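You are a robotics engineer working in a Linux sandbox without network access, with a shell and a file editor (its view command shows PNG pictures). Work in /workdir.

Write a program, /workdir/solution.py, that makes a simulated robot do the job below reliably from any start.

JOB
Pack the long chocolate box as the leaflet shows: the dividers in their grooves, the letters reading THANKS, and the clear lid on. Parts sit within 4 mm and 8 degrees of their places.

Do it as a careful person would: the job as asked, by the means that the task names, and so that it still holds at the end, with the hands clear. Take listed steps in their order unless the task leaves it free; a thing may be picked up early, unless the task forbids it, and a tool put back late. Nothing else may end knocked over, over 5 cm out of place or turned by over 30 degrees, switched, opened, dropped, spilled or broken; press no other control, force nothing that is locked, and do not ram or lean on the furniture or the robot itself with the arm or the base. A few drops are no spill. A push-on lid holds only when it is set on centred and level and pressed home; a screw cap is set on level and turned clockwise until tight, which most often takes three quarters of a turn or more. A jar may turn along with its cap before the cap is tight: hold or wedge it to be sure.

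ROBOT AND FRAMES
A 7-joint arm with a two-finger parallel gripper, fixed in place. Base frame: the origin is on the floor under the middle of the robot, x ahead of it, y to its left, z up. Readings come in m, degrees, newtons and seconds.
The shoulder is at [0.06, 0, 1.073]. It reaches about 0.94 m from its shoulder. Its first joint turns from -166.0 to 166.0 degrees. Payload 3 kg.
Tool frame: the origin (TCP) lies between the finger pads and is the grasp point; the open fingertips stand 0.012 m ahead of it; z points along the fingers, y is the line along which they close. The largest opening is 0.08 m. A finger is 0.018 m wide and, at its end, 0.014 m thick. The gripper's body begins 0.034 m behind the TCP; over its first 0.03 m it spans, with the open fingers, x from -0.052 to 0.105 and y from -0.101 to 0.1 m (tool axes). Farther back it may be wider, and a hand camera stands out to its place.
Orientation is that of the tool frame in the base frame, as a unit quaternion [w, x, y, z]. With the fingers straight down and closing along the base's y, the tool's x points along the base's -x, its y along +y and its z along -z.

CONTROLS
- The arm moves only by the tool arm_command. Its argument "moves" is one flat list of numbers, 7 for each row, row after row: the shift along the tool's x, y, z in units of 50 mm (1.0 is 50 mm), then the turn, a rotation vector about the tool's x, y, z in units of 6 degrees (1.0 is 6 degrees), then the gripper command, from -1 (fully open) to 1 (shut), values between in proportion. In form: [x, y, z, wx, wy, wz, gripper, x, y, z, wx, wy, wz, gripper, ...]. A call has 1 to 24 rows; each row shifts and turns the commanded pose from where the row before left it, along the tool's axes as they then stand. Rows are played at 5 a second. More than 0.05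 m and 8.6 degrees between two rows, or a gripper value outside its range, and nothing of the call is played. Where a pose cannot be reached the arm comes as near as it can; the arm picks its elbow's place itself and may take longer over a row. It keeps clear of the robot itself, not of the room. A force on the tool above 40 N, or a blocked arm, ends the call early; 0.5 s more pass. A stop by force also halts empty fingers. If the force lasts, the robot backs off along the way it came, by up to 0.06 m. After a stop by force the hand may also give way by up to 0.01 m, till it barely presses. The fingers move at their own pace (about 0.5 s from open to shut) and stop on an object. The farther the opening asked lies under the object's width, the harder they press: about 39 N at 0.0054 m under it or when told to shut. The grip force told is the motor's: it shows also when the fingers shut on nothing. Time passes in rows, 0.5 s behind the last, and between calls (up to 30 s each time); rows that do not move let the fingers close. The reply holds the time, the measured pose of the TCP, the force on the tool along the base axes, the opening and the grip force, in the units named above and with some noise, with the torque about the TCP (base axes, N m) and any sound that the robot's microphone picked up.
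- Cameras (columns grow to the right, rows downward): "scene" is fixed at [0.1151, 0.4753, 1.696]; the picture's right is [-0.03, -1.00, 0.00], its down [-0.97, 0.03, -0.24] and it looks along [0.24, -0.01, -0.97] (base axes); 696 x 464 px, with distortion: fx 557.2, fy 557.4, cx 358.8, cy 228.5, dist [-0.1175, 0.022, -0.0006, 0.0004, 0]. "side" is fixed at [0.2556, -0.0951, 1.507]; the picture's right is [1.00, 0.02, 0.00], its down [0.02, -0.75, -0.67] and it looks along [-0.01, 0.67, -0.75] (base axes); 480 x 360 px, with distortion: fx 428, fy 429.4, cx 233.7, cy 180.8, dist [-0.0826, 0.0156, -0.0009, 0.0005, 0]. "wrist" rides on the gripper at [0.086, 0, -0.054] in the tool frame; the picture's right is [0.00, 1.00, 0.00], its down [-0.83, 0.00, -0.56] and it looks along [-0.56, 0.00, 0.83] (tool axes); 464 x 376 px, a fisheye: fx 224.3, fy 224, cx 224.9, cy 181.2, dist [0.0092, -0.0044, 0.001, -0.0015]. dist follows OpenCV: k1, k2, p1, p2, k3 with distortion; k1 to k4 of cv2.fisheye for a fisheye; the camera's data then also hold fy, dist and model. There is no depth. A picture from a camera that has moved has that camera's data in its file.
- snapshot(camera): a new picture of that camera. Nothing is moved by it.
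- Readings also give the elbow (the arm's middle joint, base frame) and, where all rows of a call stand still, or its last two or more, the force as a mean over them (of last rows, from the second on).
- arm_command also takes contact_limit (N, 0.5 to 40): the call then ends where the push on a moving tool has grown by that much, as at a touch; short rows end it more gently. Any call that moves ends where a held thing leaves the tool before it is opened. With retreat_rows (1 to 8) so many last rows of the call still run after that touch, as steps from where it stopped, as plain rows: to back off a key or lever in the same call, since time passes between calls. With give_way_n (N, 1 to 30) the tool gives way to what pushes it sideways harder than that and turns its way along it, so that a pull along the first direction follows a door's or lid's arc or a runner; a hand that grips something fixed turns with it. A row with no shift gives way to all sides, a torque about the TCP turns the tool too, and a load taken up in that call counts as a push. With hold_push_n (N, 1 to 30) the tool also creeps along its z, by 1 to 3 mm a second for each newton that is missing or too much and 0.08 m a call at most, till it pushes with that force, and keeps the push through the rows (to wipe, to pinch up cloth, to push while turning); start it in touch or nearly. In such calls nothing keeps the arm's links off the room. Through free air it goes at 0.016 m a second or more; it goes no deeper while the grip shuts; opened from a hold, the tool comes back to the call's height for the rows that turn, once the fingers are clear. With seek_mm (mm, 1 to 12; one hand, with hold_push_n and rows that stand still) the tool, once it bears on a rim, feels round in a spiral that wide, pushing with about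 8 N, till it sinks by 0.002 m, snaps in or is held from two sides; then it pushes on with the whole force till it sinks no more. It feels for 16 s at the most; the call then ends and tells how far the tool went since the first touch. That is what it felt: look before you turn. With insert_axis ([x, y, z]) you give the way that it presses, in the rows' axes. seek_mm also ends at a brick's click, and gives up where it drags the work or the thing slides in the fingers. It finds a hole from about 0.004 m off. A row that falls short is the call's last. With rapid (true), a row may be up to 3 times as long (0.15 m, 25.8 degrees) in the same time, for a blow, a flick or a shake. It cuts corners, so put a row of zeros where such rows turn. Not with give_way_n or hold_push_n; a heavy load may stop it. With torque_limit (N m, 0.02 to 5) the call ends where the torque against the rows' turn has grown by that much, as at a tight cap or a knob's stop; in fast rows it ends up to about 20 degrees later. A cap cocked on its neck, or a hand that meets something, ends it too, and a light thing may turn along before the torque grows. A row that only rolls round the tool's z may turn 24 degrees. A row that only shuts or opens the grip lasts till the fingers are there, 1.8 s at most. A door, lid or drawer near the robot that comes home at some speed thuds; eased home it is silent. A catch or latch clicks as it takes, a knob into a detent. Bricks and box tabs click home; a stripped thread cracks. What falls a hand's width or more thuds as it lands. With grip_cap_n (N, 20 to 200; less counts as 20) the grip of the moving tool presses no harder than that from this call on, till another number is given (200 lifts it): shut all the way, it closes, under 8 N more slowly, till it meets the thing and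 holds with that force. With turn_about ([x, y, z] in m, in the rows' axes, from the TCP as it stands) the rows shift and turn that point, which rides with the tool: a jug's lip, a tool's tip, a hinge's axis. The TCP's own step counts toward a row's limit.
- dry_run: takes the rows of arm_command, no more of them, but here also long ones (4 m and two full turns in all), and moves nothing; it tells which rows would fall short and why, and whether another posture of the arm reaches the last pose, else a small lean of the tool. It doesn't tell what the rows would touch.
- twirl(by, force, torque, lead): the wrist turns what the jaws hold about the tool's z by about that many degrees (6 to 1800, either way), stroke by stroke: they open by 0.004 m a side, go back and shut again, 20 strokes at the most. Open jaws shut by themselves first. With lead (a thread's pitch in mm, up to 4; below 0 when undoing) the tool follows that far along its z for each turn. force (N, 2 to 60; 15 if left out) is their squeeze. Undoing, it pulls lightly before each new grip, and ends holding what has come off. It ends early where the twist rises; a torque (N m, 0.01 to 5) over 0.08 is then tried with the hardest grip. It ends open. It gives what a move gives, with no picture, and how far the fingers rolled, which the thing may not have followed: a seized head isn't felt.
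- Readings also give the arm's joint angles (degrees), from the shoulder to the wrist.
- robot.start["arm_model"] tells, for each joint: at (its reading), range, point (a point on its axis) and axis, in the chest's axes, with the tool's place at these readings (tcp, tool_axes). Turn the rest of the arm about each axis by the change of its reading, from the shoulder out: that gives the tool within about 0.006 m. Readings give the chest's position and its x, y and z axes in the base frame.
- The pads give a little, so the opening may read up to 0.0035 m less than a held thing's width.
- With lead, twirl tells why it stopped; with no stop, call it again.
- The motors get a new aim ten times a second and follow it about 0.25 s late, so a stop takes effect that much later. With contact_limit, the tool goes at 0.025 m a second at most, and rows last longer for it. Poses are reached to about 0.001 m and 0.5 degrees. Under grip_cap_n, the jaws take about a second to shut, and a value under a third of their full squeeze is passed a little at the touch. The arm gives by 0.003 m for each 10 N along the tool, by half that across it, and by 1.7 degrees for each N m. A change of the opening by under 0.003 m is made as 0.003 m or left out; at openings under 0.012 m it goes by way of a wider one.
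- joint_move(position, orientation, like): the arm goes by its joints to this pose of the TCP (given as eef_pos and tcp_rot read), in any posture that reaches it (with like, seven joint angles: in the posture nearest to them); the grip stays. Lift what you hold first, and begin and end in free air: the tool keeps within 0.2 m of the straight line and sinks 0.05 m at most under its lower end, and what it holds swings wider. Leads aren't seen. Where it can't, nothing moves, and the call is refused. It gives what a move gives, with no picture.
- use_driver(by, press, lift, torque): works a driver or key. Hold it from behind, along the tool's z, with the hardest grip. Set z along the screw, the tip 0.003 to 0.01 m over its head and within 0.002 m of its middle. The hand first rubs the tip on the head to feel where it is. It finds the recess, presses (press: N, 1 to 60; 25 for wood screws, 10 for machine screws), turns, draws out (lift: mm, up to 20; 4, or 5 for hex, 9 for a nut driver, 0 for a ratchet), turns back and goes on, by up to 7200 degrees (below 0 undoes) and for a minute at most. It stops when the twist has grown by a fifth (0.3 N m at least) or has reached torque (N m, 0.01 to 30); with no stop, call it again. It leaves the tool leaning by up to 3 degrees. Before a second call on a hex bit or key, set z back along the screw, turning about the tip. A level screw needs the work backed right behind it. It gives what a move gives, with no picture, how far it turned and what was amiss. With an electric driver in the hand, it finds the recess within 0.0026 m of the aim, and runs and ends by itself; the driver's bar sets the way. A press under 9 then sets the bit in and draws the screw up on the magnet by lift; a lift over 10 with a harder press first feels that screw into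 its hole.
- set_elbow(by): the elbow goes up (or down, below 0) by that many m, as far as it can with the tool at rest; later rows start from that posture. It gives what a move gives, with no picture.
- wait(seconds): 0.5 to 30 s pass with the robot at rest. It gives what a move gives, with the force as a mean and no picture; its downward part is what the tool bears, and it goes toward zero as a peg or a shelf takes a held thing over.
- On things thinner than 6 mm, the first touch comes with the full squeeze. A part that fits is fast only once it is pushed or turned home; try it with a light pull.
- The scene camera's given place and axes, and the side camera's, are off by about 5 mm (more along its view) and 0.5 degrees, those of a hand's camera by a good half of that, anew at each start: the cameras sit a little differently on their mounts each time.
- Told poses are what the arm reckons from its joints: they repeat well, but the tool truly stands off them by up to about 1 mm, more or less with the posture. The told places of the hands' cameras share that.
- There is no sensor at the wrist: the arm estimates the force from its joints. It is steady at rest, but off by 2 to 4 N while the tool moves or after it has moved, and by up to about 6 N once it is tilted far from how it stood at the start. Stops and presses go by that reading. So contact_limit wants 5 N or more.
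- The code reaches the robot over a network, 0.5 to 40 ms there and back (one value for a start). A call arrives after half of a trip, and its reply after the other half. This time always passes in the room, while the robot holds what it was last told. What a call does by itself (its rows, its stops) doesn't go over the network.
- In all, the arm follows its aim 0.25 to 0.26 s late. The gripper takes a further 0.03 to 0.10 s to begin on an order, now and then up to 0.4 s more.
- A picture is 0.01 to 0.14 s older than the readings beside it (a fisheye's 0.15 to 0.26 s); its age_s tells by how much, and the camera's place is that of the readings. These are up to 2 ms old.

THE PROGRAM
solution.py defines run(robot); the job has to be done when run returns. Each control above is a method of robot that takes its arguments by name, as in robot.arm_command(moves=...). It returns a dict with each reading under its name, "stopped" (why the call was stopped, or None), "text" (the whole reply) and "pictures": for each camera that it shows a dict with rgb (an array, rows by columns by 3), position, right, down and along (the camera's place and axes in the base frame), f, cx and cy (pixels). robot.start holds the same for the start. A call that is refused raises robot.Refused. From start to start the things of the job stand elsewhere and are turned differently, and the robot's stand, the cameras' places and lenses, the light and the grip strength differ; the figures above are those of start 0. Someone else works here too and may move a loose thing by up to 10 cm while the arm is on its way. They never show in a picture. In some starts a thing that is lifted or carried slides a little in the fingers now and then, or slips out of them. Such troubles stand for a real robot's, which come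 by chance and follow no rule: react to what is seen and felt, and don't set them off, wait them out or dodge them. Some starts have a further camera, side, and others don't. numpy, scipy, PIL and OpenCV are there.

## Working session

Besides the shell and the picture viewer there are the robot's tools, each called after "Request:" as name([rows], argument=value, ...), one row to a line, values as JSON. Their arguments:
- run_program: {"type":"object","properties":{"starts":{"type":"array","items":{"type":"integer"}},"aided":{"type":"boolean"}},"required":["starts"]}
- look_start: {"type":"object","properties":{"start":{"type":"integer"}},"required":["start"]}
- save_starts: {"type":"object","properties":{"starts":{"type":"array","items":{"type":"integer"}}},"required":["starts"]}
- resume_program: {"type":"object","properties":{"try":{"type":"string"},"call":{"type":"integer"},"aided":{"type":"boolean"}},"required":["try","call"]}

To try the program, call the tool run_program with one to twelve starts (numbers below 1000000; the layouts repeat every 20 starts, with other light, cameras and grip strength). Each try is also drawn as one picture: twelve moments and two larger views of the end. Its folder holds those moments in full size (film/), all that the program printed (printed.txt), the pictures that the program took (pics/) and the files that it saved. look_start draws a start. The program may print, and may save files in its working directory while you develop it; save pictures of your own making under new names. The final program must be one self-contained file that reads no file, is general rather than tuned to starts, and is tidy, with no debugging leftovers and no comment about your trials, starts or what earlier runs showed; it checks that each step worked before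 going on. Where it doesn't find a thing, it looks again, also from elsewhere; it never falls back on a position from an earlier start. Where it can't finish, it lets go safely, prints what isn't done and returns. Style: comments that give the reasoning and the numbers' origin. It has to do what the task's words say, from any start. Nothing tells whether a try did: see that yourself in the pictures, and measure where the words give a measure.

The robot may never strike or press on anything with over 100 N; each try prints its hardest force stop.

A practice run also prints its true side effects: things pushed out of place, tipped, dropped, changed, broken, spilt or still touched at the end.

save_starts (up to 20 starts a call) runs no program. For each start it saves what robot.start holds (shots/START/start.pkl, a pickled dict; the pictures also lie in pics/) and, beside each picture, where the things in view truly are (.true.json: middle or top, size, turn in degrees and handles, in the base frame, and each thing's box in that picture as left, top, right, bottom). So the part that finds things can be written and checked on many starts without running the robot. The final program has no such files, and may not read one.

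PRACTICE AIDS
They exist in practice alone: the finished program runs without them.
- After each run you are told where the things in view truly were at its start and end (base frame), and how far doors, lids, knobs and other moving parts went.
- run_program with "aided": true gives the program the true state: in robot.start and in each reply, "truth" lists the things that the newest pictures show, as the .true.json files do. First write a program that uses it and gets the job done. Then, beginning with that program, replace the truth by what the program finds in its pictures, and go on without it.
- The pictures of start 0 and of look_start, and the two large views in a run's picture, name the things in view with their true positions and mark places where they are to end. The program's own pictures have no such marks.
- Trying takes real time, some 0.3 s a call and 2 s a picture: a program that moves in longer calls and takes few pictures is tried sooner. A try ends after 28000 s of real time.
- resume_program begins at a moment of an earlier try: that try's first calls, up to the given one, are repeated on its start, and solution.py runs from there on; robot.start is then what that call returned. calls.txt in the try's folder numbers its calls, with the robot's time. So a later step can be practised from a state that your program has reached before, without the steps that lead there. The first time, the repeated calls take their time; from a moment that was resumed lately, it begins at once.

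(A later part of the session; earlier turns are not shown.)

```bash
cd /workdir && wc -l src/*.py && cat build.py && cat src/a_geometry.py src/f_arm.py
```

```text
  135 src/a_geometry.py
  244 src/b_vision.py
  129 src/c_parts.py
  155 src/d_survey.py
  136 src/e_letters.py
  101 src/e_loose.py
  176 src/f_arm.py
  261 src/g_job.py
  462 src/h_pack.py
 1799 total
import glob,sys
src=''.join(open(f).read() for f in sorted(glob.glob('/workdir/src/[a-y]_*.py')))
open('/workdir/main.py','w').write(src.rstrip()+'\n')
extra=''.join('\n\n'+open(f'/workdir/dev/{n}.py').read() for n in sys.argv[1:])
if len(sys.argv)>1 or 'def run(' in src: open('/workdir/solution.py','w').write(src.rstrip()+'\n'+extra)
"""Pack the chocolate box: five dividers, the letters THANKS, the clear lid.

Everything is measured with the wrist camera. A survey from above finds the parts by colour; close
up, models of their edges are fitted to the pictures. The box is measured again from right above
each place, in the same picture as the held part, so that the arm's own errors cancel.

Lengths are mm and angles degrees. Poses are 4 x 4 matrices in the base frame, with z counted from
the table top. The parts' sizes were measured on close pictures of them.
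"""
import copy
from contextlib import suppress
from functools import lru_cache, partial
from itertools import islice, product

import cv2
import numpy as np
from scipy import ndimage
from scipy.optimize import least_squares
from scipy.spatial.transform import Rotation

# ---------------------------------------------------------------------------------------- poses

TABLE_HEIGHT = 720.0    # nominal; every close fit measures the height of its part again
SHOULDER = np.array([60.0, 0.0, 1073.0 - TABLE_HEIGHT])


def pose(position=(0, 0, 0), axes=np.eye(3)):
    matrix = np.eye(4)
    matrix[:3, :3], matrix[:3, 3] = axes, position
    return matrix


def shift(x=0.0, y=0.0, z=0.0):
    return pose((x, y, z))


def turn(x=0.0, y=0.0, z=0.0):
    """The turn by a rotation vector."""
    return pose(axes=cv2.Rodrigues(np.radians([x, y, z]))[0])


def step(six):
    """The pose of a shift and a rotation vector, given as six numbers."""
    return shift(*six[:3]) @ turn(*six[3:])


def six_of(matrix):
    return np.r_[matrix[:3, 3], Rotation.from_matrix(matrix[:3, :3]).as_rotvec(degrees=True)]


def inv(matrix):
    return pose(-matrix[:3, 3] @ matrix[:3, :3], matrix[:3, :3].T)


def apply(matrix, points):
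    return np.asarray(points, float) @ matrix[:3, :3].T + matrix[:3, 3]


def flat(x, y, heading, z=0.0):
    """The pose of something that stands level."""
    return shift(x, y, z) @ turn(z=heading)


def heading_of(matrix):
    return np.degrees(np.arctan2(matrix[1, 0], matrix[0, 0]))


def tilt_of(matrix):
    return np.degrees(np.arccos(np.clip(matrix[2, 2], -1, 1)))


def levelled(matrix):
    return flat(matrix[0, 3], matrix[1, 3], heading_of(matrix), matrix[2, 3])


def raised(matrix, height):
    return shift(z=height) @ matrix


def wrap(angle):
    return (angle + 180) % 360 - 180


def distance(a, b):
    return np.linalg.norm(a[:3, 3] - b[:3, 3])


def azimuth(point):
    """The direction of a point as seen from the shoulder."""
    return np.degrees(np.arctan2(point[1] - SHOULDER[1], point[0] - SHOULDER[0]))


DOWN = turn(x=180)      # turns a level frame into that of a tool that points down, same x


class Block:
    """A cuboid, given by two corners in a frame: an obstacle, or something that hides the view."""

    def __init__(self, low, high, frame=np.eye(4)):
        low, high = np.minimum(low, high), np.maximum(low, high)
        self.frame = frame @ shift(*(low + high) / 2)
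        self.half = (high - low) / 2

    def moved(self, matrix):
        return Block(-self.half, self.half, matrix @ self.frame)

    def grown(self, margin):
        return Block(-self.half - margin, self.half + margin, self.frame)

    def gap(self, points):
        """The distance of each point from the block, below 0 inside."""
        out = np.abs(apply(inv(self.frame), points)) - self.half
        return np.linalg.norm(np.maximum(out, 0), axis=-1) + np.minimum(out.max(-1), 0)

    def hides(self, points, eye):
        """Which points are hidden from the eye; those on the visible surface are not."""
        local = inv(self.frame)
        start = apply(local, points)
        ray = apply(local, eye) - start
        ray[np.abs(ray) < 1e-9] = 1e-9
        a, b = (0.4 - self.half - start) / ray, (self.half - 0.4 - start) / ray
        enter, leave = np.minimum(a, b).max(-1), np.maximum(a, b).min(-1)
        return (leave > np.maximum(enter, 0)) & (enter < 1)

    def surface(self, spacing):
        """Points all over the block's faces."""
        lines = [np.linspace(-h, h, int(np.ceil(2 * h / spacing)) + 1) for h in self.half]
        points = np.stack(np.meshgrid(*lines), -1).reshape(-1, 3)
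        return apply(self.frame, points[(np.abs(points) > self.half - 1e-6).any(1)])


def centred(x, y, bottom, top, frame=np.eye(4)):
    """A block of half sizes x and y around the z axis."""
    return Block((-x, -y, bottom), (x, y, top), frame)


# ------------------------------------------------------------------------------------------ arm

class Trouble(Exception):
    """A step did not go as planned; the message says how."""


class Slipped(Trouble):
    """The held part has left the fingers."""


def polar(tool):
    """A tool pose as (radius, azimuth, height, spin, pitch, roll). The spin is the heading of the
    tool's x less the azimuth. The last joint can't go round: it leaves out spins of 25 to 80."""
    heading, pitch, roll = Rotation.from_matrix((tool @ DOWN)[:3, :3]).as_euler('ZYX', degrees=True)
    towards = azimuth(tool[:3, 3])
    return np.array([np.linalg.norm((tool[:3, 3] - SHOULDER)[:2]), towards, tool[2, 3],
                     (heading - towards - 52) % 360 + 52, -pitch, roll])


def from_polar(radius, towards, height, spin, pitch, roll):
    return (flat(*SHOULDER[:2], towards) @ flat(radius, 0, spin, height) @ DOWN @ turn(y=pitch) @ turn(x=roll))


def wrist_of(tool):
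    """The wrist's centre: 207 mm behind the TCP and 88 mm off the tool's axis, on the robot's side."""
    behind = apply(tool, (0, 0, -207))
    inward = SHOULDER - behind
    inward -= tool[:3, 2] * (inward @ tool[:3, 2])
    return behind + 88 * inward / np.linalg.norm(inward)


def in_reach(tool):
    """A quick test, with the links of the arm's model: 327 and 393 mm. Folded, they put the wrist
    205 mm from the shoulder; the hand tips outward by 33 degrees past the forearm at the most."""
    radius, towards, _, spin, _, _ = polar(tool)
    wrist = wrist_of(tool) - SHOULDER
    span = np.linalg.norm(wrist)
    if not (205 < span < 712 and 85 < spin < 380):
        return False
    forearm = 12 + np.degrees(np.arccos((393 ** 2 + span ** 2 - 327 ** 2) / (2 * 393 * span)) - np.arcsin(wrist[2] / span))
    dip = np.degrees(np.arccos(tool[:3, 2] @ flat(0, 0, towards)[:3, 0]))
    # The hand has to stay 100 mm from the middle of the robot's base.
    return dip > forearm - 28 and (
        radius > 300 or np.linalg.norm(apply(tool, HAND)[:, :2] - SHOULDER[:2], axis=1).min() > 100)


# What stands out behind the fingers: the body, the camera on its bracket, and the flange.
HAND = np.vstack([Block((-34, -101, -110), (34, 101, -34)).surface(12),
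                  Block((-52, -45, -90), (105, 45, -34)).surface(12),
                  Block((-50, -50, -260), (50, 50, -110)).surface(35)])
# The wrist and the end of the forearm, around the wrist's centre: x points away from the robot.
FOREARM = Block((-200, -130, -60), (60, 130, 60)).surface(30)


@lru_cache(None)
def finger_points(opening):
    return np.vstack([block.surface(6) for block in hand_blocks(opening)[1:]])


class Surroundings:
    """What the hand has to keep clear of: low things, the tall leaflet, and the parts being worked
    on, which only the fingers may come near."""

    def __init__(self, low=(), tall=(), worked=()):
        self.low, self.tall, self.worked = low, tall, worked

    def clear(self, tool, opening, held=None):
        body, fingers = apply(tool, HAND), apply(tool, finger_points(opening))
        points = np.vstack([body, fingers] + ([held.moved(tool).surface(10)] if held else []))
        wrist = wrist_of(tool)
        forearm = apply(flat(*wrist[:2], azimuth(wrist), wrist[2]), FOREARM)
        # The leaflet is given more room than the rest, since it is only measured from afar.
        tests = ((self.low, points[points[:, 2] < 50], 2), (self.worked, body[body[:, 2] < 50], 2),
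                 (self.tall, np.vstack([points, forearm]), 7))
        return fingers[:, 2].min() > 1 and body[:, 2].min() > 6 and all(
            block.gap(near).min(initial=99) > room for blocks, near, room in tests for block in blocks)


GRIP_FORCE = 20         # N, the gentlest grip there is: the parts are card, chocolate and thin plastic
EMPTY = 0.7             # the opening of shut fingers reads 0.2, and 1.5 on a divider
CARRY_HEIGHT = 72       # of the TCP; what it holds then passes 12 mm over the tallest loose part


class Arm:
    """Moves the tool to poses. It ends some 0.5 mm off the commanded one; about half of such a miss
    lasts and half is chance, so the next move takes out half of it."""

    def __init__(self, robot):
        self.robot, self.opening = robot, 80
        self.read(robot.start)
        self.origin = self.tool         # where the next move is reckoned from

    def read(self, reply):
        w, x, y, z = reply['tcp_rot']
        self.tool = pose(np.multiply(reply['eef_pos'], 1000) - (0, 0, TABLE_HEIGHT),
                         Rotation.from_quat([x, y, z, w]).as_matrix())
        self.width, self.force = 1000 * reply['grip_width'], np.array(reply['force'])

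    def row(self, change):
        six = six_of(change)
        return [*six[:3] / 50, *six[3:] / 6, 1 - self.opening / 40]

    def play(self, rows, **limits):
        """Play rows; returns why the arm stopped short, or None."""
        for first in range(0, len(rows), 24):
            try:
                reply = self.robot.arm_command(moves=[float(x) for row in rows[first:first + 24] for x in row],
                                               grip_cap_n=GRIP_FORCE, **limits)
            except self.robot.Refused as refusal:
                raise Trouble(f'the arm refused: {refusal}') from refusal
            self.read(reply)
            if reply['stopped']:
                self.origin = self.tool
                return reply['stopped']
        return None

    def move(self, *goals, stride=45, touch=None):
        """Go straight from goal to goal, by `stride` mm a row. With `touch` (N) the move ends at a
        contact, and then returns False."""
        rows, here = [], self.origin
        for goal in goals:
            start, six = here, six_of(inv(here) @ goal)
            count = int(max(np.linalg.norm(six[:3]) / stride, np.linalg.norm(six[3:]) / min(8, stride))) + 1
            for i in range(count):
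                there = start @ step(six * (i + 1) / count)
                rows.append(self.row(inv(here) @ there))
                here = there
        stopped = self.play(rows + [self.row(np.eye(4))], **({'contact_limit': touch} if touch else {}))
        if 'left the tool' in (stopped or '') or self.opening == 0 and self.width < EMPTY:
            raise Slipped('the part slipped out of the fingers')
        if stopped and not (touch and 'as much as was asked' in stopped):
            raise Trouble(f'the arm stopped: {stopped}')
        if not stopped and distance(self.tool, here) > 8:
            self.origin = self.tool
            raise Trouble('the arm fell short')
        if not stopped:
            self.origin = here @ step(six_of(inv(here) @ self.tool) / 2)
        return not stopped

    def set_opening(self, opening):
        self.opening = opening
        self.play([self.row(np.eye(4))] * 2)

    def accepts(self, goals):
        """Whether the arm itself finds the whole way in reach."""
        rows = [self.row(inv(a) @ b) for a, b in zip([self.tool, *goals], goals)]
        try:
            return not self.robot.dry_run(moves=[float(x) for row in rows for x in row]).get('would fall short')
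        except self.robot.Refused:
            return False

    def routes(self, goal, around, held=None):
        """Free ways to a pose, the lowest first. They swing round the shoulder, so that the last
        joint never has to pass its stop, and draw in towards the robot where the leaflet is near."""
        start, end = polar(self.tool), polar(goal)
        end[1] = start[1] + wrap(end[1] - start[1])
        for height, inward in ((CARRY_HEIGHT, 0), (CARRY_HEIGHT, 50), (100, 0), (100, 100), (140, 50),
                               (140, 150), (220, 100), (330, 0)):
            corners = [start, start.copy(), start.copy(), end.copy(), end.copy(), end]
            for corner in corners[1:-1]:
                corner[2] = max(corner[2], height)
            for corner in corners[2:-2]:
                corner[0] = max(corner[0] - inward, 300 if inward else 0)
            way = []
            for a, b in zip(corners, corners[1:]):
                units = np.abs(b - a) * (1 / 60, a[0] / 57.3 / 60, 1 / 120, 1 / 21, 1 / 15, 1 / 15)
                count = int(np.ceil(np.linalg.norm(units) - 0.02))
                way += [from_polar(*(a + (b - a) * (i + 1) / count)) for i in range(count)]
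            if all(around.clear(tool, self.opening, held) for tool in way):
                yield way or [goal]

    def way_to(self, goal, around, held=None):
        return next((way for way in self.routes(goal, around, held)
                     if self.accepts(way[::-1][::len(way) // 24 + 1][::-1])), None)
```

```bash
cd /workdir && cat src/g_job.py
```

```text
# ------------------------------------------------------------------------------------ workplace

STEADY = (1.5, 1.5, 0.7, 0.3, 0.3, 0.6)     # how far a standing part seems to move from view to view


def groove(box, index):
    """Where a divider belongs: its length lies across the box."""
    return box @ flat((index - 2) * PITCH, 0, 90, FLOOR + CARD[2])


def slot(rack, index):
    return rack @ shift(0, (index - 2) * 36, 10 + CARD[2])


def cell(box, letter):
    return box @ shift((WORD.index(letter) - 2.5) * PITCH, 0, FLOOR + LETTER[2])


def lid_seat(box):
    """The lid goes over the walls and stands on the base."""
    return box @ shift(z=FLOOR + LID[2])


def half_size(name):
    return dict(divider=CARD, lid=LID, rack=PLATE).get(name, LETTER)


def both_ways(where):
    return [where, where @ turn(z=180)]


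def nearest_way(where, like):
    """Of the two ways round of a symmetric part, the one that is turned most like a given pose."""
    return max(both_ways(where), key=lambda way: way[:3, 0] @ like[:3, 0])


def hover(tool):
    return raised(tool, max(CARRY_HEIGHT + 3 - tool[2, 3], 20))


class NoWay(Trouble):
    """None of the poses asked for can be got to."""


class Missing(Trouble):
    """A part is not where it was last seen."""

    def __init__(self, name):
        super().__init__(f'the {name} is not to be seen')
        self.name = name


class Parts(dict):
    """The poses of the things on the table, by name."""

    def __missing__(self, name):
        raise Missing(name)


class Workplace:
    """What is known of the things on the table, and the ways to find out more."""

    def __init__(self, robot):
        self.robot, self.arm, self.mount, self.parts = robot, Arm(robot), MOUNT, Parts()
        self.grooves, self.cells, self.slots = set(), set(), set(range(5))      # those that are filled
        self.held = self.grip = None        # the name of the held part, and its pose in the tool frame
        self.chart = self.bare = None
        # The fixed camera is aimed at the middle of the work.
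        scene = robot.start['pictures']['scene']
        eye = np.multiply(scene['position'], 1000) - (0, 0, TABLE_HEIGHT)
        self.centre = (eye - np.multiply(scene['along'], eye[2] / scene['along'][2]))[:2]

    def blocks(self, *names):
        blocks = []
        for name in names:
            where = self.parts.get(name)
            if where is None:
                continue
            if name == 'leaflet':
                blocks += LEAFLET.at(where)
            elif name == 'box':
                blocks += BOX.at(where) + [Block(-CARD, CARD, groove(where, i)) for i in self.grooves]
                blocks += [Block(-LETTER, LETTER, cell(where, letter)) for letter in self.cells]
            elif name == 'rack':
                blocks += RACK.at(where) + [Block(-CARD, CARD, slot(where, i)) for i in self.slots]
            elif name == 'lid':
                blocks.append(Block(-LID, LID, where))
            else:                   # a loose letter, however it may be turned or propped up
                blocks.append(centred(19, 19, 0, 35, flat(*where[:2, 3], 0)))
        return blocks

    def others(self, *names):
        return self.blocks(*(name for name in self.parts if name not in names))

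    def around(self, *worked):
        return Surroundings(self.others('leaflet', *worked), self.blocks('leaflet'), self.blocks(*worked))

    def held_block(self):
        return self.held and Block(-half_size(self.held), half_size(self.held), self.grip)

    def feasible(self, tool, opening, *worked):
        """Whether the hand can come down to this pose from above."""
        if not (in_reach(tool) and in_reach(hover(tool))):
            return False
        around = self.around(*worked)
        return around.clear(tool, opening) and around.clear(hover(tool), opening)

    def free(self, tool):
        return in_reach(tool) and self.around().clear(tool, self.arm.opening, self.held_block())

    def go(self, tools):
        """Go to the first of these poses that there is a free way to."""
        for tool in filter(self.free, tools):
            way = self.arm.way_to(tool, self.around(), self.held_block())
            if way:
                self.arm.move(*way)
                return
        raise NoWay('there is no free way')

    def look(self):
        picture = self.robot.snapshot(camera='wrist')['pictures']['wrist']
        view = View(picture, self.arm.width, self.mount, 1)
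        view.balance(table_gain(view, view.tool[:2, 3]))
        if self.held and self.held != 'lid':
            view.hand.append(self.held_block().moved(view.tool).grown(1))
        return view

    def look_from(self, tools):
        self.go(tools)
        return self.look()

    def look_over(self, tool, aside=0):
        """Look at a place with the hand turned as it is to work there. Where there is room, the
        hand stands back, so that the camera looks steeply down and a held part hides nothing."""
        frame = levelled(hover(tool))
        return self.look_from(frame @ shift(-back, side, up) @ inv(frame) @ hover(tool) for side in (aside, 0)
                              for back, up in ((50, 0), (25, 0), (25, 25), (0, 0), (-25, 25)))

    def viewpoints(self, point, reach, pitches, spins):
        """Poses from which the camera has a point in the middle of its picture, that far away."""
        return [flat(*point[:2], azimuth(point) + spin, point[2]) @ DOWN @ turn(y=pitch)
                @ shift(*-MOUNT[:3, 3] - reach * MOUNT[:3, 2]) for pitch in pitches for spin in spins]

    def survey(self, wide=False):
        """Find everything from high up, where the hand passes over the 265 mm of the leaflet."""
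        self.arm.move(raised(self.arm.tool, max(CARRY_HEIGHT - self.arm.tool[2, 3], 0)))
        if 'leaflet' not in self.parts:
            self.arm.move(raised(self.arm.tool, max(310 - self.arm.tool[2, 3], 0)))
        towards = azimuth(self.centre)
        radius = np.clip(np.linalg.norm(self.centre - SHOULDER[:2]) - 30, 380, 600)
        spots = [(170, 0), (0, 0), (-170, 0)] + wide * [(-330, 60), (-110, 120), (110, 120), (330, 60)]
        views = [self.look_from(from_polar(radius - back - more, towards + swing, 310, 180 - swing, 15, 0)
                                for more in (0, 60)) for aside, back in spots for swing in [np.degrees(aside / radius)]]
        self.chart = Chart(views, self.centre)
        if self.mount is MOUNT:
            self.find('leaflet', self.chart)
            self.find('box', self.chart)
            self.calibrate()
            self.chart = Chart(views, self.centre)
        for name in ('leaflet', 'box', 'rack', 'lid', *WORD):
            if name != self.held and name not in self.cells:
                self.find(name, self.chart)
        self.bare = bare_table(self.chart)

    def find(self, name, chart):
        """Look a part up on a chart; returns whether it is there."""
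        taken = np.zeros(chart.xy.shape[:2], bool)
        for other, x, y in (('box', 122, 38), ('rack', 38, 98)):
            if name not in (other, 'box') and other in self.parts:
                taken |= chart.covered(self.parts[other], x, y)
        if name == 'leaflet':
            where = find_leaflet(chart)
            chart.hide([] if where is None else LEAFLET.at(where)[:1])
        elif name in WORD:
            on_table = ndimage.distance_transform_edt(~bare_table(chart)) * chart.CELL < 80
            places = find_letter(chart, name, on_table & ~taken)
            where = flat(*places[0], 0, 15) if places else None
        else:
            where = dict(box=find_box, rack=find_rack, lid=find_lid)[name](chart, taken)
            if where is not None:
                # The slots and cells keep their numbers; at first, the word is to read from the
                # side that the leaflet is read from.
                like = self.parts.get(name, self.parts.get('leaflet', flat(0, 0, azimuth(self.centre) - 90)))
                where = nearest_way(where, like)
        if where is not None:
            self.parts[name] = where
        return where is not None

    def search(self, name):
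        """Look for a part around where it was, and failing that on the whole table."""
        if name in self.parts and self.mount is not MOUNT:
            point = self.parts[name][:3, 3]
            with suppress(NoWay):
                views = [self.look_from(self.viewpoints(point, 270, (15, 0, 35), spins))
                         for spins in ((210, 180, 250, 290), (150, 180, 110))]
                chart = Chart(views, point[:2])
                chart.hide(self.blocks('leaflet')[:1])
                if self.find(name, chart):
                    return
        self.survey(wide=True)

    def calibrate(self):
        """Find the camera's true place on the hand: seen with the hand turned and tipped in
        different ways, the box has to stay where it is."""
        views, box = list(self.chart.views), self.parts['box']
        for reach, pitches, spins in ((230, (25, 12, 0), (180, 200, 160)), (190, (0, 25), (110, 130, 150)),
                                      (190, (0, 25), (200, 180, 220)), (190, (25, 0), (290, 260, 230))):
            with suppress(NoWay):
                views.append(self.look_from(self.viewpoints(box[:3, 3], reach, pitches, spins)))
        fits = [fit(BOX, [view], box, (4, 4, 3, 0.5, 0.5, 1), self.blocks('leaflet'), 12) for view in views]
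        good = [(view, where) for view, (where, share) in zip(views, fits) if share > 0.55]
        if len(good) < 5:
            raise Missing('box')
        self.mount, self.parts['box'] = fit_mount(BOX, *zip(*good), flat(*box[:2, 3], heading_of(box)))
        for view in views:
            view.mount = self.mount

    def refit(self, name, view):
        """Measure the box, the rack or the lid again; it has to be about where it was."""
        last, others = self.parts[name], self.others(name, 'lid')
        if name == 'lid':
            where, share = fit_lid(view, flat(*last[:2, 3], heading_of(last), LID[2]), (2, 3, 0.7, 0.3, 0.3, 2), others)
        else:                   # what it holds hides some of its edges, and goes along with it
            model = copy.copy(BOX if name == 'box' else RACK)
            model.blocks = [block.moved(inv(last)) for block in self.blocks(name)]
            where, share = fit(model, [view], flat(*last[:2, 3], heading_of(last)), STEADY, others, 10)
        if share < 0.58:
            raise Missing(name)
        self.parts[name] = levelled(where)
        return self.parts[name]

    def close_views(self, near):
        """Pictures of a spot from some 140 mm, from one side and the other."""
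        spots = [(35, 55), (35, -55), (100, 50), (100, -50), (15, 0)]       # of the camera
        spins = np.clip(polar(self.arm.tool)[3], 130, 330), 180, 230, 130, 280, 350
        for pitch, spin in product((0, 15, 30, -15), spins):
            frame, lean = flat(*near[:2], azimuth(near) + spin, 90), DOWN @ turn(y=pitch)
            tools = list(filter(self.free, (frame @ shift(x - apply(lean, MOUNT[:3, 3])[0], y) @ lean for x, y in spots)))
            for tool in tools if len(tools) > 1 else ():
                with suppress(NoWay):
                    yield self.look_from([tool])

    def measure_letter(self, letter):
        """A loose letter's full pose, from two views or more, and whether its strokes were seen."""
        near, silhouettes = self.parts[letter][:3, 3], []
        blocks = self.blocks('box', 'rack', 'leaflet')
        for count, view in enumerate(islice(self.close_views(near), 7)):
            silhouette = Silhouette(view, letter, near, blocks)
            if silhouette.found:
                silhouettes.append(silhouette)
                near = silhouette.at_height(15)
                if len(silhouettes) > 1:
                    where, read, share = letter_pose(letter, silhouettes, near, blocks)
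                    if share > 0.55 and (read or count > 3):
                        self.parts[letter] = where
                        return where, read
            elif count > 1 and not silhouettes:
                break
        raise Missing(letter)
```

```bash
cd /workdir && cat src/h_pack.py
```

```text
# ------------------------------------------------------------------------------------------ job

TOUCH = 9               # N; less than 8 is mistaken for a contact when the arm changes direction
PRESS = 2.5             # mm; the arm gives by that much for some 6 N


def wiggle(first, last, swings):
    """Steps from one to another, each put off the straight way by a swing (x, y)."""
    return np.linspace(first, last, len(swings)) + np.pad(swings, ((0, 0), (0, 4)))


# The parts have less play than the arm and the camera together can be off by. So each is tipped,
# one corner goes in first with room to spare, and nudges its wall while the part is levelled: that
# leaves all the play to the other side. Where that doesn't help, the part is wiggled as it passes
# the rim, 14 mm over the floor; the lagging arm makes about two thirds of each swing.
# Given are the first corner and the steps of its way, as shifts from its place and turns about itself.
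WAYS_IN = dict(
    # 0.5 mm of play to each wall, and 1 mm to each side of a groove. The nudge goes on while the
    # second end passes the rim, faster than the arm's jitter, so that the touch is never lost.
    divider=((-CARD[0], 0, -CARD[2]),
             [(1.5, 0, 18, 0, -12, 0),
              *wiggle((1.5, 0, 15.5, 0, -12, 0), (1.5, 0, 11.5, 0, -12, 0), [(0, y) for y in (2, -2, 2, -2, 1)]),
              (1.5, 0, 10, 0, -12, 0), (-0.8, 0, 10, 0, -10, 0), (-4.3, 0, 10, 0, -2.5, 0), (-4.3, 0, 8, 0, -1, 0),
              (-4, 0, 1, 0, 0, 0)]),
    # 1.75 mm to each divider, whose top is 26 mm up, and 1.5 mm to each wall.
    letter=((-LETTER[0], 0, -LETTER[2]),
            [(1.5, 0, 30, 0, -10, 0), (1.5, 0, 23, 0, -10, 0), (-1.2, 0, 22.5, 0, -9, 0), (-1.2, 0, 21.5, 0, 0, 0),
             *wiggle((0, 0, 15.5, 0, 0, 0), (0, 0, 12, 0, 0, 0), [(-1, 1.6), (-1, -1.6), (1, -1.6), (1, 1.6)] * 2),
             (0, 0, 10, 0, 0, 0), (0, 0, 1, 0, 0, 0)]),
    # About 1 mm all round the walls; it is levelled first across the box and then along it.
    lid=(-LID, [(-1.8, -1.8, 18, 6, -3, 0), (-1.8, -1.8, 11, 6, -3, 0), (1.5, 1.5, 10.8, 6, -3, 0),
                (1.5, 1.5, 10.5, 0, -3, 0), (1.5, 0.8, 10, 0, 0, 0), (0.5, 0.3, 6, 0, 0, 0), (0.5, 0.3, 0, 0, 0, 0)]))
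ENDS = (0, 180)         # which end goes in first: that away from the camera, or that towards it


def way_in(kind, place, grip, end):
    """The tool's poses on the way into a place."""
    corner, steps = WAYS_IN[kind]
    tool = place @ inv(grip)
    pivot = nearest_way(place, tool) @ turn(z=end) @ shift(*corner)
    return [pivot @ step(numbers) @ inv(pivot) @ tool for numbers in steps]


def from_above(top, depth, pitch=0):
    """The tool's pose in a part's frame, closing along its y, with the fingertips reaching `depth`
    below its top."""
    tips = 12 * np.cos(np.radians(pitch)) + 9 * abs(np.sin(np.radians(pitch)))
    return shift(z=top - depth + tips) @ DOWN @ turn(y=pitch)


def span(name, hold):
    """A part's width between the pads."""
    return 2 * np.abs(hold[:3, 1]) @ half_size(name)


def effort(pick, put):
    """Less is better: little turning of the wrist, well away from its stops."""
    a, b = polar(pick)[3], polar(put)[3]
    return abs(a - b) + abs(a - 230) / 2 + abs(b - 230) / 2


def in_place(where, place):
    """Whether a part sits within the 4 mm and 8 degrees that the job allows."""
    miss = six_of(inv(place) @ where)
    return np.linalg.norm(miss[:3]) < 4 and np.linalg.norm(miss[3:]) < 8


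class Packer(Workplace):
    """The steps of the job. Each may be begun again after a trouble, with or without its part in hand."""

    def __init__(self, robot):
        super().__init__(robot)
        self.hold = None            # how the held part was taken, and where from
        self.origin = None
        self.jolted = False         # whether it has since been pushed against something
        self.rack_home = None       # once the rack has been drawn away: the hold, and where it stood

    # -- taking and putting

    def can_put(self, kind, place, grip, opening, *gone, ends=ENDS):
        ways = (way_in(kind, place, grip, end) for end in ends)
        return any(all(self.feasible(way[i], opening, 'box', *gone) for i in (0, 2, -1)) for way in ways)

    def plan_hold(self, kind, name, part, holds, openings, places):
        """Of the holds (tool poses in the part's frame) and their mirror images, the first with
        which the part can be both taken and put into one of the places; or None."""
        for hold in holds:
            plans = [(effort(part @ way, place @ way), way) for way in (hold, turn(z=180) @ hold)
                     if self.feasible(part @ way, openings[0], name)
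                     for place in places if self.can_put(kind, place, inv(way), openings[1], name)]
            if plans:
                return min(plans, key=lambda plan: plan[0])[1]
        return None

    def pick(self, name, part, hold):
        """Come down over a part and take it."""
        tool = part @ hold
        self.arm.move(hover(tool), raised(tool, 24))
        if not self.arm.move(tool, stride=5, touch=TOUCH):
            self.lift()
            raise Trouble(f'the fingers met something on the way to the {name}')
        self.origin = part
        self.take(name, part, hold)

    def take(self, name, part, hold):
        """Shut the fingers; they have to stop on the part's width, less the 3.5 mm that the pads may give."""
        arm, opening, width = self.arm, self.arm.opening, span(name, hold)
        arm.set_opening(0)
        if not max(width - 3.5, EMPTY) < arm.width < width + 1.5:
            self.release(opening)
            raise Trouble(f'the fingers did not get the {name}')
        # The pads bring the part to their middle and square to themselves.
        planned, measured = inv(hold), inv(arm.tool) @ part
        self.held, self.grip = name, shift(*(measured - planned)[:3, 3] * (1, 0, 1)) @ planned
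        self.hold, self.jolted = hold, False
        self.parts.pop(name, None)

    def lift(self):
        self.arm.move(hover(self.arm.tool), stride=15)

    def release(self, opening):
        self.arm.set_opening(opening)
        self.held = None
        self.lift()

    def lower(self, where):
        """Carry the held part to a pose, the last bit gently and only till it touches."""
        tool = where @ inv(self.grip)
        self.go([hover(tool)])
        self.arm.move(raised(tool, 14))
        self.arm.move(tool, stride=3, touch=TOUCH)

    def set_down(self, where, opening):
        self.lower(where)
        self.parts[self.held] = flat(*where[:2, 3], heading_of(where), where[2, 3])
        self.release(opening)

    def check_grip(self, view, x=1.2, z=2.5):
        """Measure the held part again, given how far it may have slid along the pads in x and z.
        It only turns between them when it is jolted. Returns whether it showed clearly."""
        view, guess = copy.copy(view), view.tool @ self.grip
        sigma = (x, 0.5, z, 0.2, 3 if self.jolted else 0.7, 0.4)
        view.hand = [] if self.held == 'divider' else view.hand[:len(hand_blocks(0))]
        if self.held == 'lid':
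            where, share = fit_lid(view, guess, sigma)
        elif self.held == 'divider':    # its one corner can't tell a turn from a slide
            where, share = fit_held_card(view, guess, np.multiply(sigma, (0.5, 1, 1, 1, 0, 1)))
        else:
            where, share = fit(letter_model(self.held), [view], guess, sigma, reach=12)
        if share < (0.8 if self.held == 'divider' else 0.55):
            return False
        self.grip = inv(view.tool) @ where
        return True

    def insert(self, kind, place_in, either_way, opening, ends=ENDS):
        """Put the held part into its place, which `place_in` gives for a pose of the box, and let
        go. Returns the place, turned as the part is."""
        arm, place = self.arm, place_in(self.parts['box'])
        ways = [way for way in both_ways(place)[:1 + either_way] if self.can_put(kind, way, self.grip, opening)]
        if not ways:
            raise Trouble(f'the place for the {self.held} is out of reach')
        place = min(ways, key=lambda way: effort(arm.tool, way @ inv(self.grip)))
        for aside in (0, 25, -25):      # another background may show the held part better
            view = self.look_over(place @ inv(self.grip), aside)
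            place = nearest_way(place_in(self.refit('box', view)), place)
            if self.check_grip(view):
                break
        end = next((end for end in ends if self.can_put(kind, place, self.grip, opening, ends=[end])
                    and arm.accepts(way_in(kind, place, self.grip, end))), None)
        if end is None:
            raise Trouble(f'the arm cannot tip the {self.held} into its place')
        over = way_in(kind, place, self.grip, end)[0]
        arm.move(raised(over, max(CARRY_HEIGHT - over[2, 3], 10)), raised(over, 10))
        arm.move(raised(over, 2))
        # From here the box is seen as the part was, so that the errors of the camera's mount cancel.
        place = nearest_way(place_in(self.refit('box', self.look())), place)
        way = way_in(kind, place, self.grip, end)
        if kind == 'letter':        # the fingertips have to stay over the rim
            tips = apply(way[-1], finger_points(opening))[:, 2].min() - self.parts['box'][2, 3]
            way[-1] = raised(way[-1], max(RIM + 1 - tips, 0))
        if not arm.move(*way, stride=2, touch=TOUCH) and distance(arm.tool, way[-1]) > 2.5:
            self.jolted = True
            self.lift()
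            raise Trouble(f'the {self.held} did not go in')
        self.release(opening)
        # The box has gone along with the nudge.
        self.parts['box'] = levelled(shift(*(way[-1] @ self.grip - place)[:2, 3]) @ self.parts['box'])
        return place

    def confirm(self, model, place_in, turned, least):
        """Whether the part that was just let go shows in its place, from one side or the other."""
        tool = self.arm.tool
        for aside in (35, -35):
            view = self.look_over(raised(tool, -20), aside)
            box = self.refit('box', view)
            place = nearest_way(place_in(box), turned)
            where, share = fit(model, [view], place, (1.2, 1.2, 1.2, 2, 2, 1.5), BOX.at(box), 5)
            if share > least and in_place(where, place):
                return True
        return False

    # -- sliding

    def plan_slide(self, name, half, holds, opening, serves):
        """For the rack or the lid: a hold, and the shortest free way over the table to a pose that serves."""
        self.survey()
        start = self.parts[name]
        room = self.bare | self.chart.covered(start, half[0] + 15, half[1] + 15)
        others, shell = self.others(name), Block(-half, half).surface(10)
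        holds = [hold for hold in holds if self.feasible(start @ hold, opening, name)]
        steps = [0, 15, -15, 30, -30, 45, -45, 60, -60, 80, -80, 110, -110, 150, -150]
        changes = [(x, y, angle) for x in steps for y in steps for angle in (0, 12, -12, 24, -24)]
        for change in sorted(changes, key=lambda change: np.hypot(*change[:2]) + abs(change[2]))[1:] if holds else ():
            way = [start @ flat(*np.multiply(change, share)) for share in (0.25, 0.5, 0.75, 1)]
            # It has to serve even if the part stays a little behind.
            if (all(block.gap(apply(at, shell)).min() > 4 for at in way for block in others)
                    and serves(start @ flat(*np.multiply(change, 0.8))) and serves(way[-1])
                    and all(room[self.chart.covered(at, *half[:2])].mean() > 0.95 for at in way)):
                for hold in holds:
                    if all(self.feasible(at @ hold, opening, name) for at in way):
                        return hold, way
        raise Trouble(f'there is no room to slide the {name}')

    def slide_rack(self, hold, goal):
        """Take the rack by its plate and draw it over the table."""
        self.arm.set_opening(74)
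        rack = self.refit('rack', self.look_over(self.parts['rack'] @ hold))
        self.pick('rack', rack, hold)
        try:
            self.arm.move(raised(flat(*goal[:2, 3], heading_of(goal), rack[2, 3]) @ hold, 0.5), stride=4, touch=TOUCH)
        finally:
            self.parts['rack'] = levelled(self.arm.tool @ self.grip)
            self.release(74)

    def slide_lid(self):
        """Draw the lid out from under the leaflet, with the fingertips on its top."""
        presses = [turn(z=spin) @ from_above(LID[2], PRESS, pitch) for pitch in (0, -8) for spin in (90, -90)]
        press, way = self.plan_slide('lid', LID, presses, 50, lambda lid: self.plan_lid(lid) is not None)
        self.arm.set_opening(50)
        lid = self.refit('lid', self.look_over(self.parts['lid'] @ press))
        self.arm.move(hover(lid @ press), raised(lid @ press, 10))
        self.arm.move(*(flat(*at[:2, 3], heading_of(at), lid[2, 3]) @ press for at in (lid, *way)), stride=4)
        self.parts['lid'] = way[-1]
        self.lift()

    # -- dividers

    def plan_divider(self, rack, source, index):
        """The hand is tipped where it has to reach far or keep clear of something."""
        holds = [from_above(CARD[2], 15, pitch) for pitch in (0, 10, -10, 20, -15)]
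        places = both_ways(groove(self.parts['box'], index))
        return self.plan_hold('divider', 'rack', slot(rack, source), holds, (14, 14), places)

    def fetch_divider(self, index):
        """Take the nearest divider; if it is too far off or under the leaflet, draw the rack nearer."""
        source = min(self.slots, key=lambda i: polar(slot(self.parts['rack'], i))[0])
        if self.plan_divider(self.parts['rack'], source, index) is None:
            holds = [flat(0, y, spin) @ from_above(2 * PLATE[2], 7) for y in (0, 45, -45, 75, -75) for spin in (90, -90)]
            hold, way = self.plan_slide('rack', PLATE, holds, 74, lambda rack: all(
                self.plan_divider(rack, i, index) is not None for i in self.slots))
            self.rack_home = self.rack_home or (hold, self.parts['rack'])
            self.slide_rack(hold, way[-1])
        hold = self.plan_divider(self.parts['rack'], source, index)
        if hold is None:
            raise Trouble('no divider is in reach')
        self.arm.set_opening(14)
        rack = self.refit('rack', self.look_over(slot(self.parts['rack'], source) @ hold))
        self.pick('divider', slot(rack, source), hold)
        self.slots.remove(source)
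        self.lift()

    def regrip_divider(self):
        """Let the divider drop onto its edge on the table, between loosened fingers, and take it anew."""
        arm, card = self.arm, self.arm.tool @ self.grip
        heading = heading_of(card) - azimuth(card[:3, 3])
        stands = (flat(*spot, azimuth(spot) + heading + angle, CARD[2])
                  for spot in self.free_spots('divider', card[:2, 3]) for angle in (0, 30, -30, 60, -60))
        stand = next((stand for stand in stands if self.feasible(stand @ self.hold, 14)), None)
        if stand is None:
            raise Trouble('there is no room to stand the divider')
        self.lower(raised(stand, 2))
        arm.set_opening(7)
        arm.move(stand @ self.hold, stride=3, touch=TOUCH)
        self.take('divider', stand, self.hold)
        arm.move(raised(arm.tool, 20), stride=15)
        self.check_grip(self.look(), x=6, z=0.3)

    def place_divider(self, index):
        if not self.held:
            self.fetch_divider(index)
        elif self.jolted:
            self.regrip_divider()
        place_in = partial(groove, index=index)
        # With the ends taking turns, one nudge makes up for the other.
        place = self.insert('divider', place_in, True, 14, ENDS[::-1] if index % 2 else ENDS)
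        self.grooves.add(index)
        if not self.confirm(SEATED_CARD, place_in, place, 0.6):
            print('UNCONFIRMED divider', index)

    # -- letters

    def plan_letter(self, letter, where):
        """A hold across the letter's height, so that the fingers come down over the box's walls and
        not on the dividers; or None."""
        if tilt_of(where) > 40:
            return None
        places = both_ways(cell(self.parts['box'], letter))[:1 + (letter in TWO_WAY)]
        holds = [from_above(LETTER[2], 11, pitch) for pitch in (0, 10, -10, 20, -20)]
        return self.plan_hold('letter', letter, where, holds, (42, 38), places)

    def free_spots(self, name, near):
        """Bare places on the table to put a part down, the nearest first."""
        room = ndimage.distance_transform_edt(self.bare) * self.chart.CELL
        spots = self.chart.xy[::8, ::8][room[::8, ::8] > 45]
        points = np.column_stack([spots, np.full(len(spots), 5)])
        spots = spots[np.min([block.gap(points) for block in self.others(name)], 0) > 50]
        radius = np.linalg.norm(spots - SHOULDER[:2], axis=1)
        picked = []
        for spot in spots[np.argsort(np.linalg.norm(spots - near, axis=1) + 2 * np.abs(radius - 480).clip(120))]:
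            if all(np.linalg.norm(spot - other) > 55 for other in picked):
                picked.append(spot)
        return picked[:14]

    def plan_shift(self, letter, where):
        """For a letter that can't go straight into the box: a hold, and a pose to let go of it in,
        from which it can. One that lies on its side or face is tipped over its edge."""
        faces = (turn(), turn(x=180), turn(x=90), turn(x=-90), turn(y=90), turn(y=-90))
        resting = max(faces, key=lambda face: (where @ face)[2, 2])
        top = np.abs(resting[:3, 2]) @ LETTER
        moves = []          # how unwelcome it is, the hold, and the pitch to let go at
        for spin in range(0, 360, 45):
            frame = resting @ turn(z=spin)
            side = frame[2, 0]          # 1 where the strokes face the camera
            if side > 0.9 or tilt_of(where) > 135 and spin % 90 == 0:
                moves += [(0, frame @ from_above(top, 18, pitch), last) for pitch, last in ((-18, 45), (-10, 48))]
            elif side < -0.9:
                moves += [(1, frame @ from_above(top, 18, pitch), last) for pitch, last in ((45, -18), (38, -20))]
            # Else it is only carried off; in a tight spot by its corners, or by its very top.
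            moves += [(2 + abs(pitch) + spin % 90 + 20 * (13 - depth), frame @ from_above(top, depth, pitch), pitch)
                      for pitch in (0, 15, -15, 30, 40) for depth in (13, 7)]
        spots = self.free_spots(letter, where[:2, 3])
        for _, hold, last_pitch in sorted(moves, key=lambda move: move[0]):
            if not self.feasible(where @ hold, span(letter, hold) + 12, letter):
                continue
            for spot in spots:
                for spin in sorted(range(100, 380, 30), key=lambda spin: abs(spin - polar(where @ hold)[3])):
                    drop = flat(*spot, azimuth(spot) + spin) @ DOWN @ turn(y=last_pitch) @ pose(axes=hold[:3, :3].T)
                    drop = raised(drop, 0.7 - foot_of(drop))
                    if self.feasible(drop @ hold, 54, letter) and (tilt_of(drop) > 45 or self.plan_letter(
                            letter, flat(*spot, heading_of(drop), LETTER[2])) is not None):
                        return hold, drop
        raise Trouble(f'there is no way to take the {letter}')

    def take_letter(self, letter, where, read, hold):
        self.arm.set_opening(span(letter, hold) + 12)
        view = self.look_over(where @ hold)
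        sigma = np.where(np.abs(where[2, :3]) > 0.7, 0.3, 1.5)      # it can't have moved up or down
        seen, share = fit(letter_model(letter, read), [view], where, (*sigma, *(0.6 / sigma)),
                          self.blocks('box', 'rack', 'leaflet'), 6)
        if share < 0.5:
            raise Missing(letter)
        self.pick(letter, seen, hold)
        self.jolted = tilt_of(seen) % 90 > 5        # a propped letter's tilt is only roughly known
        self.lift()

    def fetch_letter(self, letter):
        for _ in range(4):
            self.arm.set_opening(80)
            where, read = self.measure_letter(letter)
            hold = self.plan_letter(letter, where) if read else None
            if hold is not None:
                self.take_letter(letter, where, read, hold)
                return
            hold, drop = self.plan_shift(letter, where)
            self.take_letter(letter, where, read, hold)
            self.set_down(drop, 54)
        raise Trouble(f'the {letter} could not be turned up')

    def place_letter(self, letter):
        if not self.held:
            self.fetch_letter(letter)
        place_in = partial(cell, letter=letter)
        place = self.insert('letter', place_in, letter in TWO_WAY, 38)
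        self.cells.add(letter)
        if not self.confirm(Model(stroke_edges(letter)), place_in, place, 0.7):
            print('UNCONFIRMED', letter)

    # -- lid

    def plan_lid(self, lid):
        holds = [from_above(LID[2], 16, pitch) for pitch in (0, 10, -10)]
        return self.plan_hold('lid', 'lid', lid, holds, (60, 62), both_ways(lid_seat(self.parts['box'])))

    def place_lid(self):
        if not self.held:
            if self.plan_lid(self.parts['lid']) is None:
                self.slide_lid()
            hold = self.plan_lid(self.parts['lid'])
            self.arm.set_opening(60)
            lid = self.refit('lid', self.look_over(self.parts['lid'] @ hold))
            self.pick('lid', lid, hold)
            self.lift()
        self.insert('lid', lid_seat, True, 62)
        if not self.closed():
            print('UNCONFIRMED lid')

    def closed(self):
        """Whether the lid shows in its place, with the word under it. The box's walls can't be
        made out through the lid, so the letters tell where the box is."""
        box = self.parts['box']
        for back in (60, 30):
            view = self.look_from(box @ flat(0, 0, spin, 115) @ shift(-back) @ DOWN for spin in (90, -90, 0, 180))
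            offsets = []
            for letter in WORD:
                where, share = fit(Model(stroke_edges(letter)), [view], cell(box, letter), (2, 2, 1, 1, 1, 2), reach=6)
                if share > 0.7:
                    offsets.append((where - cell(box, letter))[:3, 3])
            if len(offsets) > 3:        # glare or the ribbon may hide one or two
                seat = lid_seat(shift(*np.mean(offsets, 0)[:2]) @ box)
                lid, share = fit_lid(view, seat, (2, 2, 2, 1, 1, 1))
                if share > 0.5 and in_place(lid, seat):
                    return True
        return False

    # -- the whole

    def attempt(self, action, *arguments):
        for _ in range(5):
            try:
                return action(*arguments)
            except Trouble as trouble:
                print(action.__name__, *[a for a in arguments if not hasattr(a,'shape')], ':', trouble)
                if self.held and 'slipped' in str(trouble):
                    name, where = self.held, self.arm.tool @ self.grip
                    self.release(80)
                    print('LOST', name, where[:3, 3].round())
                    self.parts[name] = flat(*where[:2, 3], heading_of(where), 15)
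                    if name == 'divider':
                        self.look_from(self.viewpoints(self.parts[name][:3, 3], 200, (15, 0, 35), (210, 180, 250, 290)))
                        raise
                    self.search(name)
                elif isinstance(trouble, Missing):
                    self.search(trouble.name)
        raise Trouble('gave up')

    def pack(self):
        self.attempt(self.survey)
        for index in range(5):
            self.attempt(self.place_divider, index)
        if self.rack_home:
            self.attempt(self.slide_rack, *self.rack_home)
        for letter in WORD:
            self.attempt(self.place_letter, letter)
        self.attempt(self.place_lid)


def run(robot):
    try:
        Packer(robot).pack()
    except Trouble as trouble:
        print('FAILED', trouble)
```

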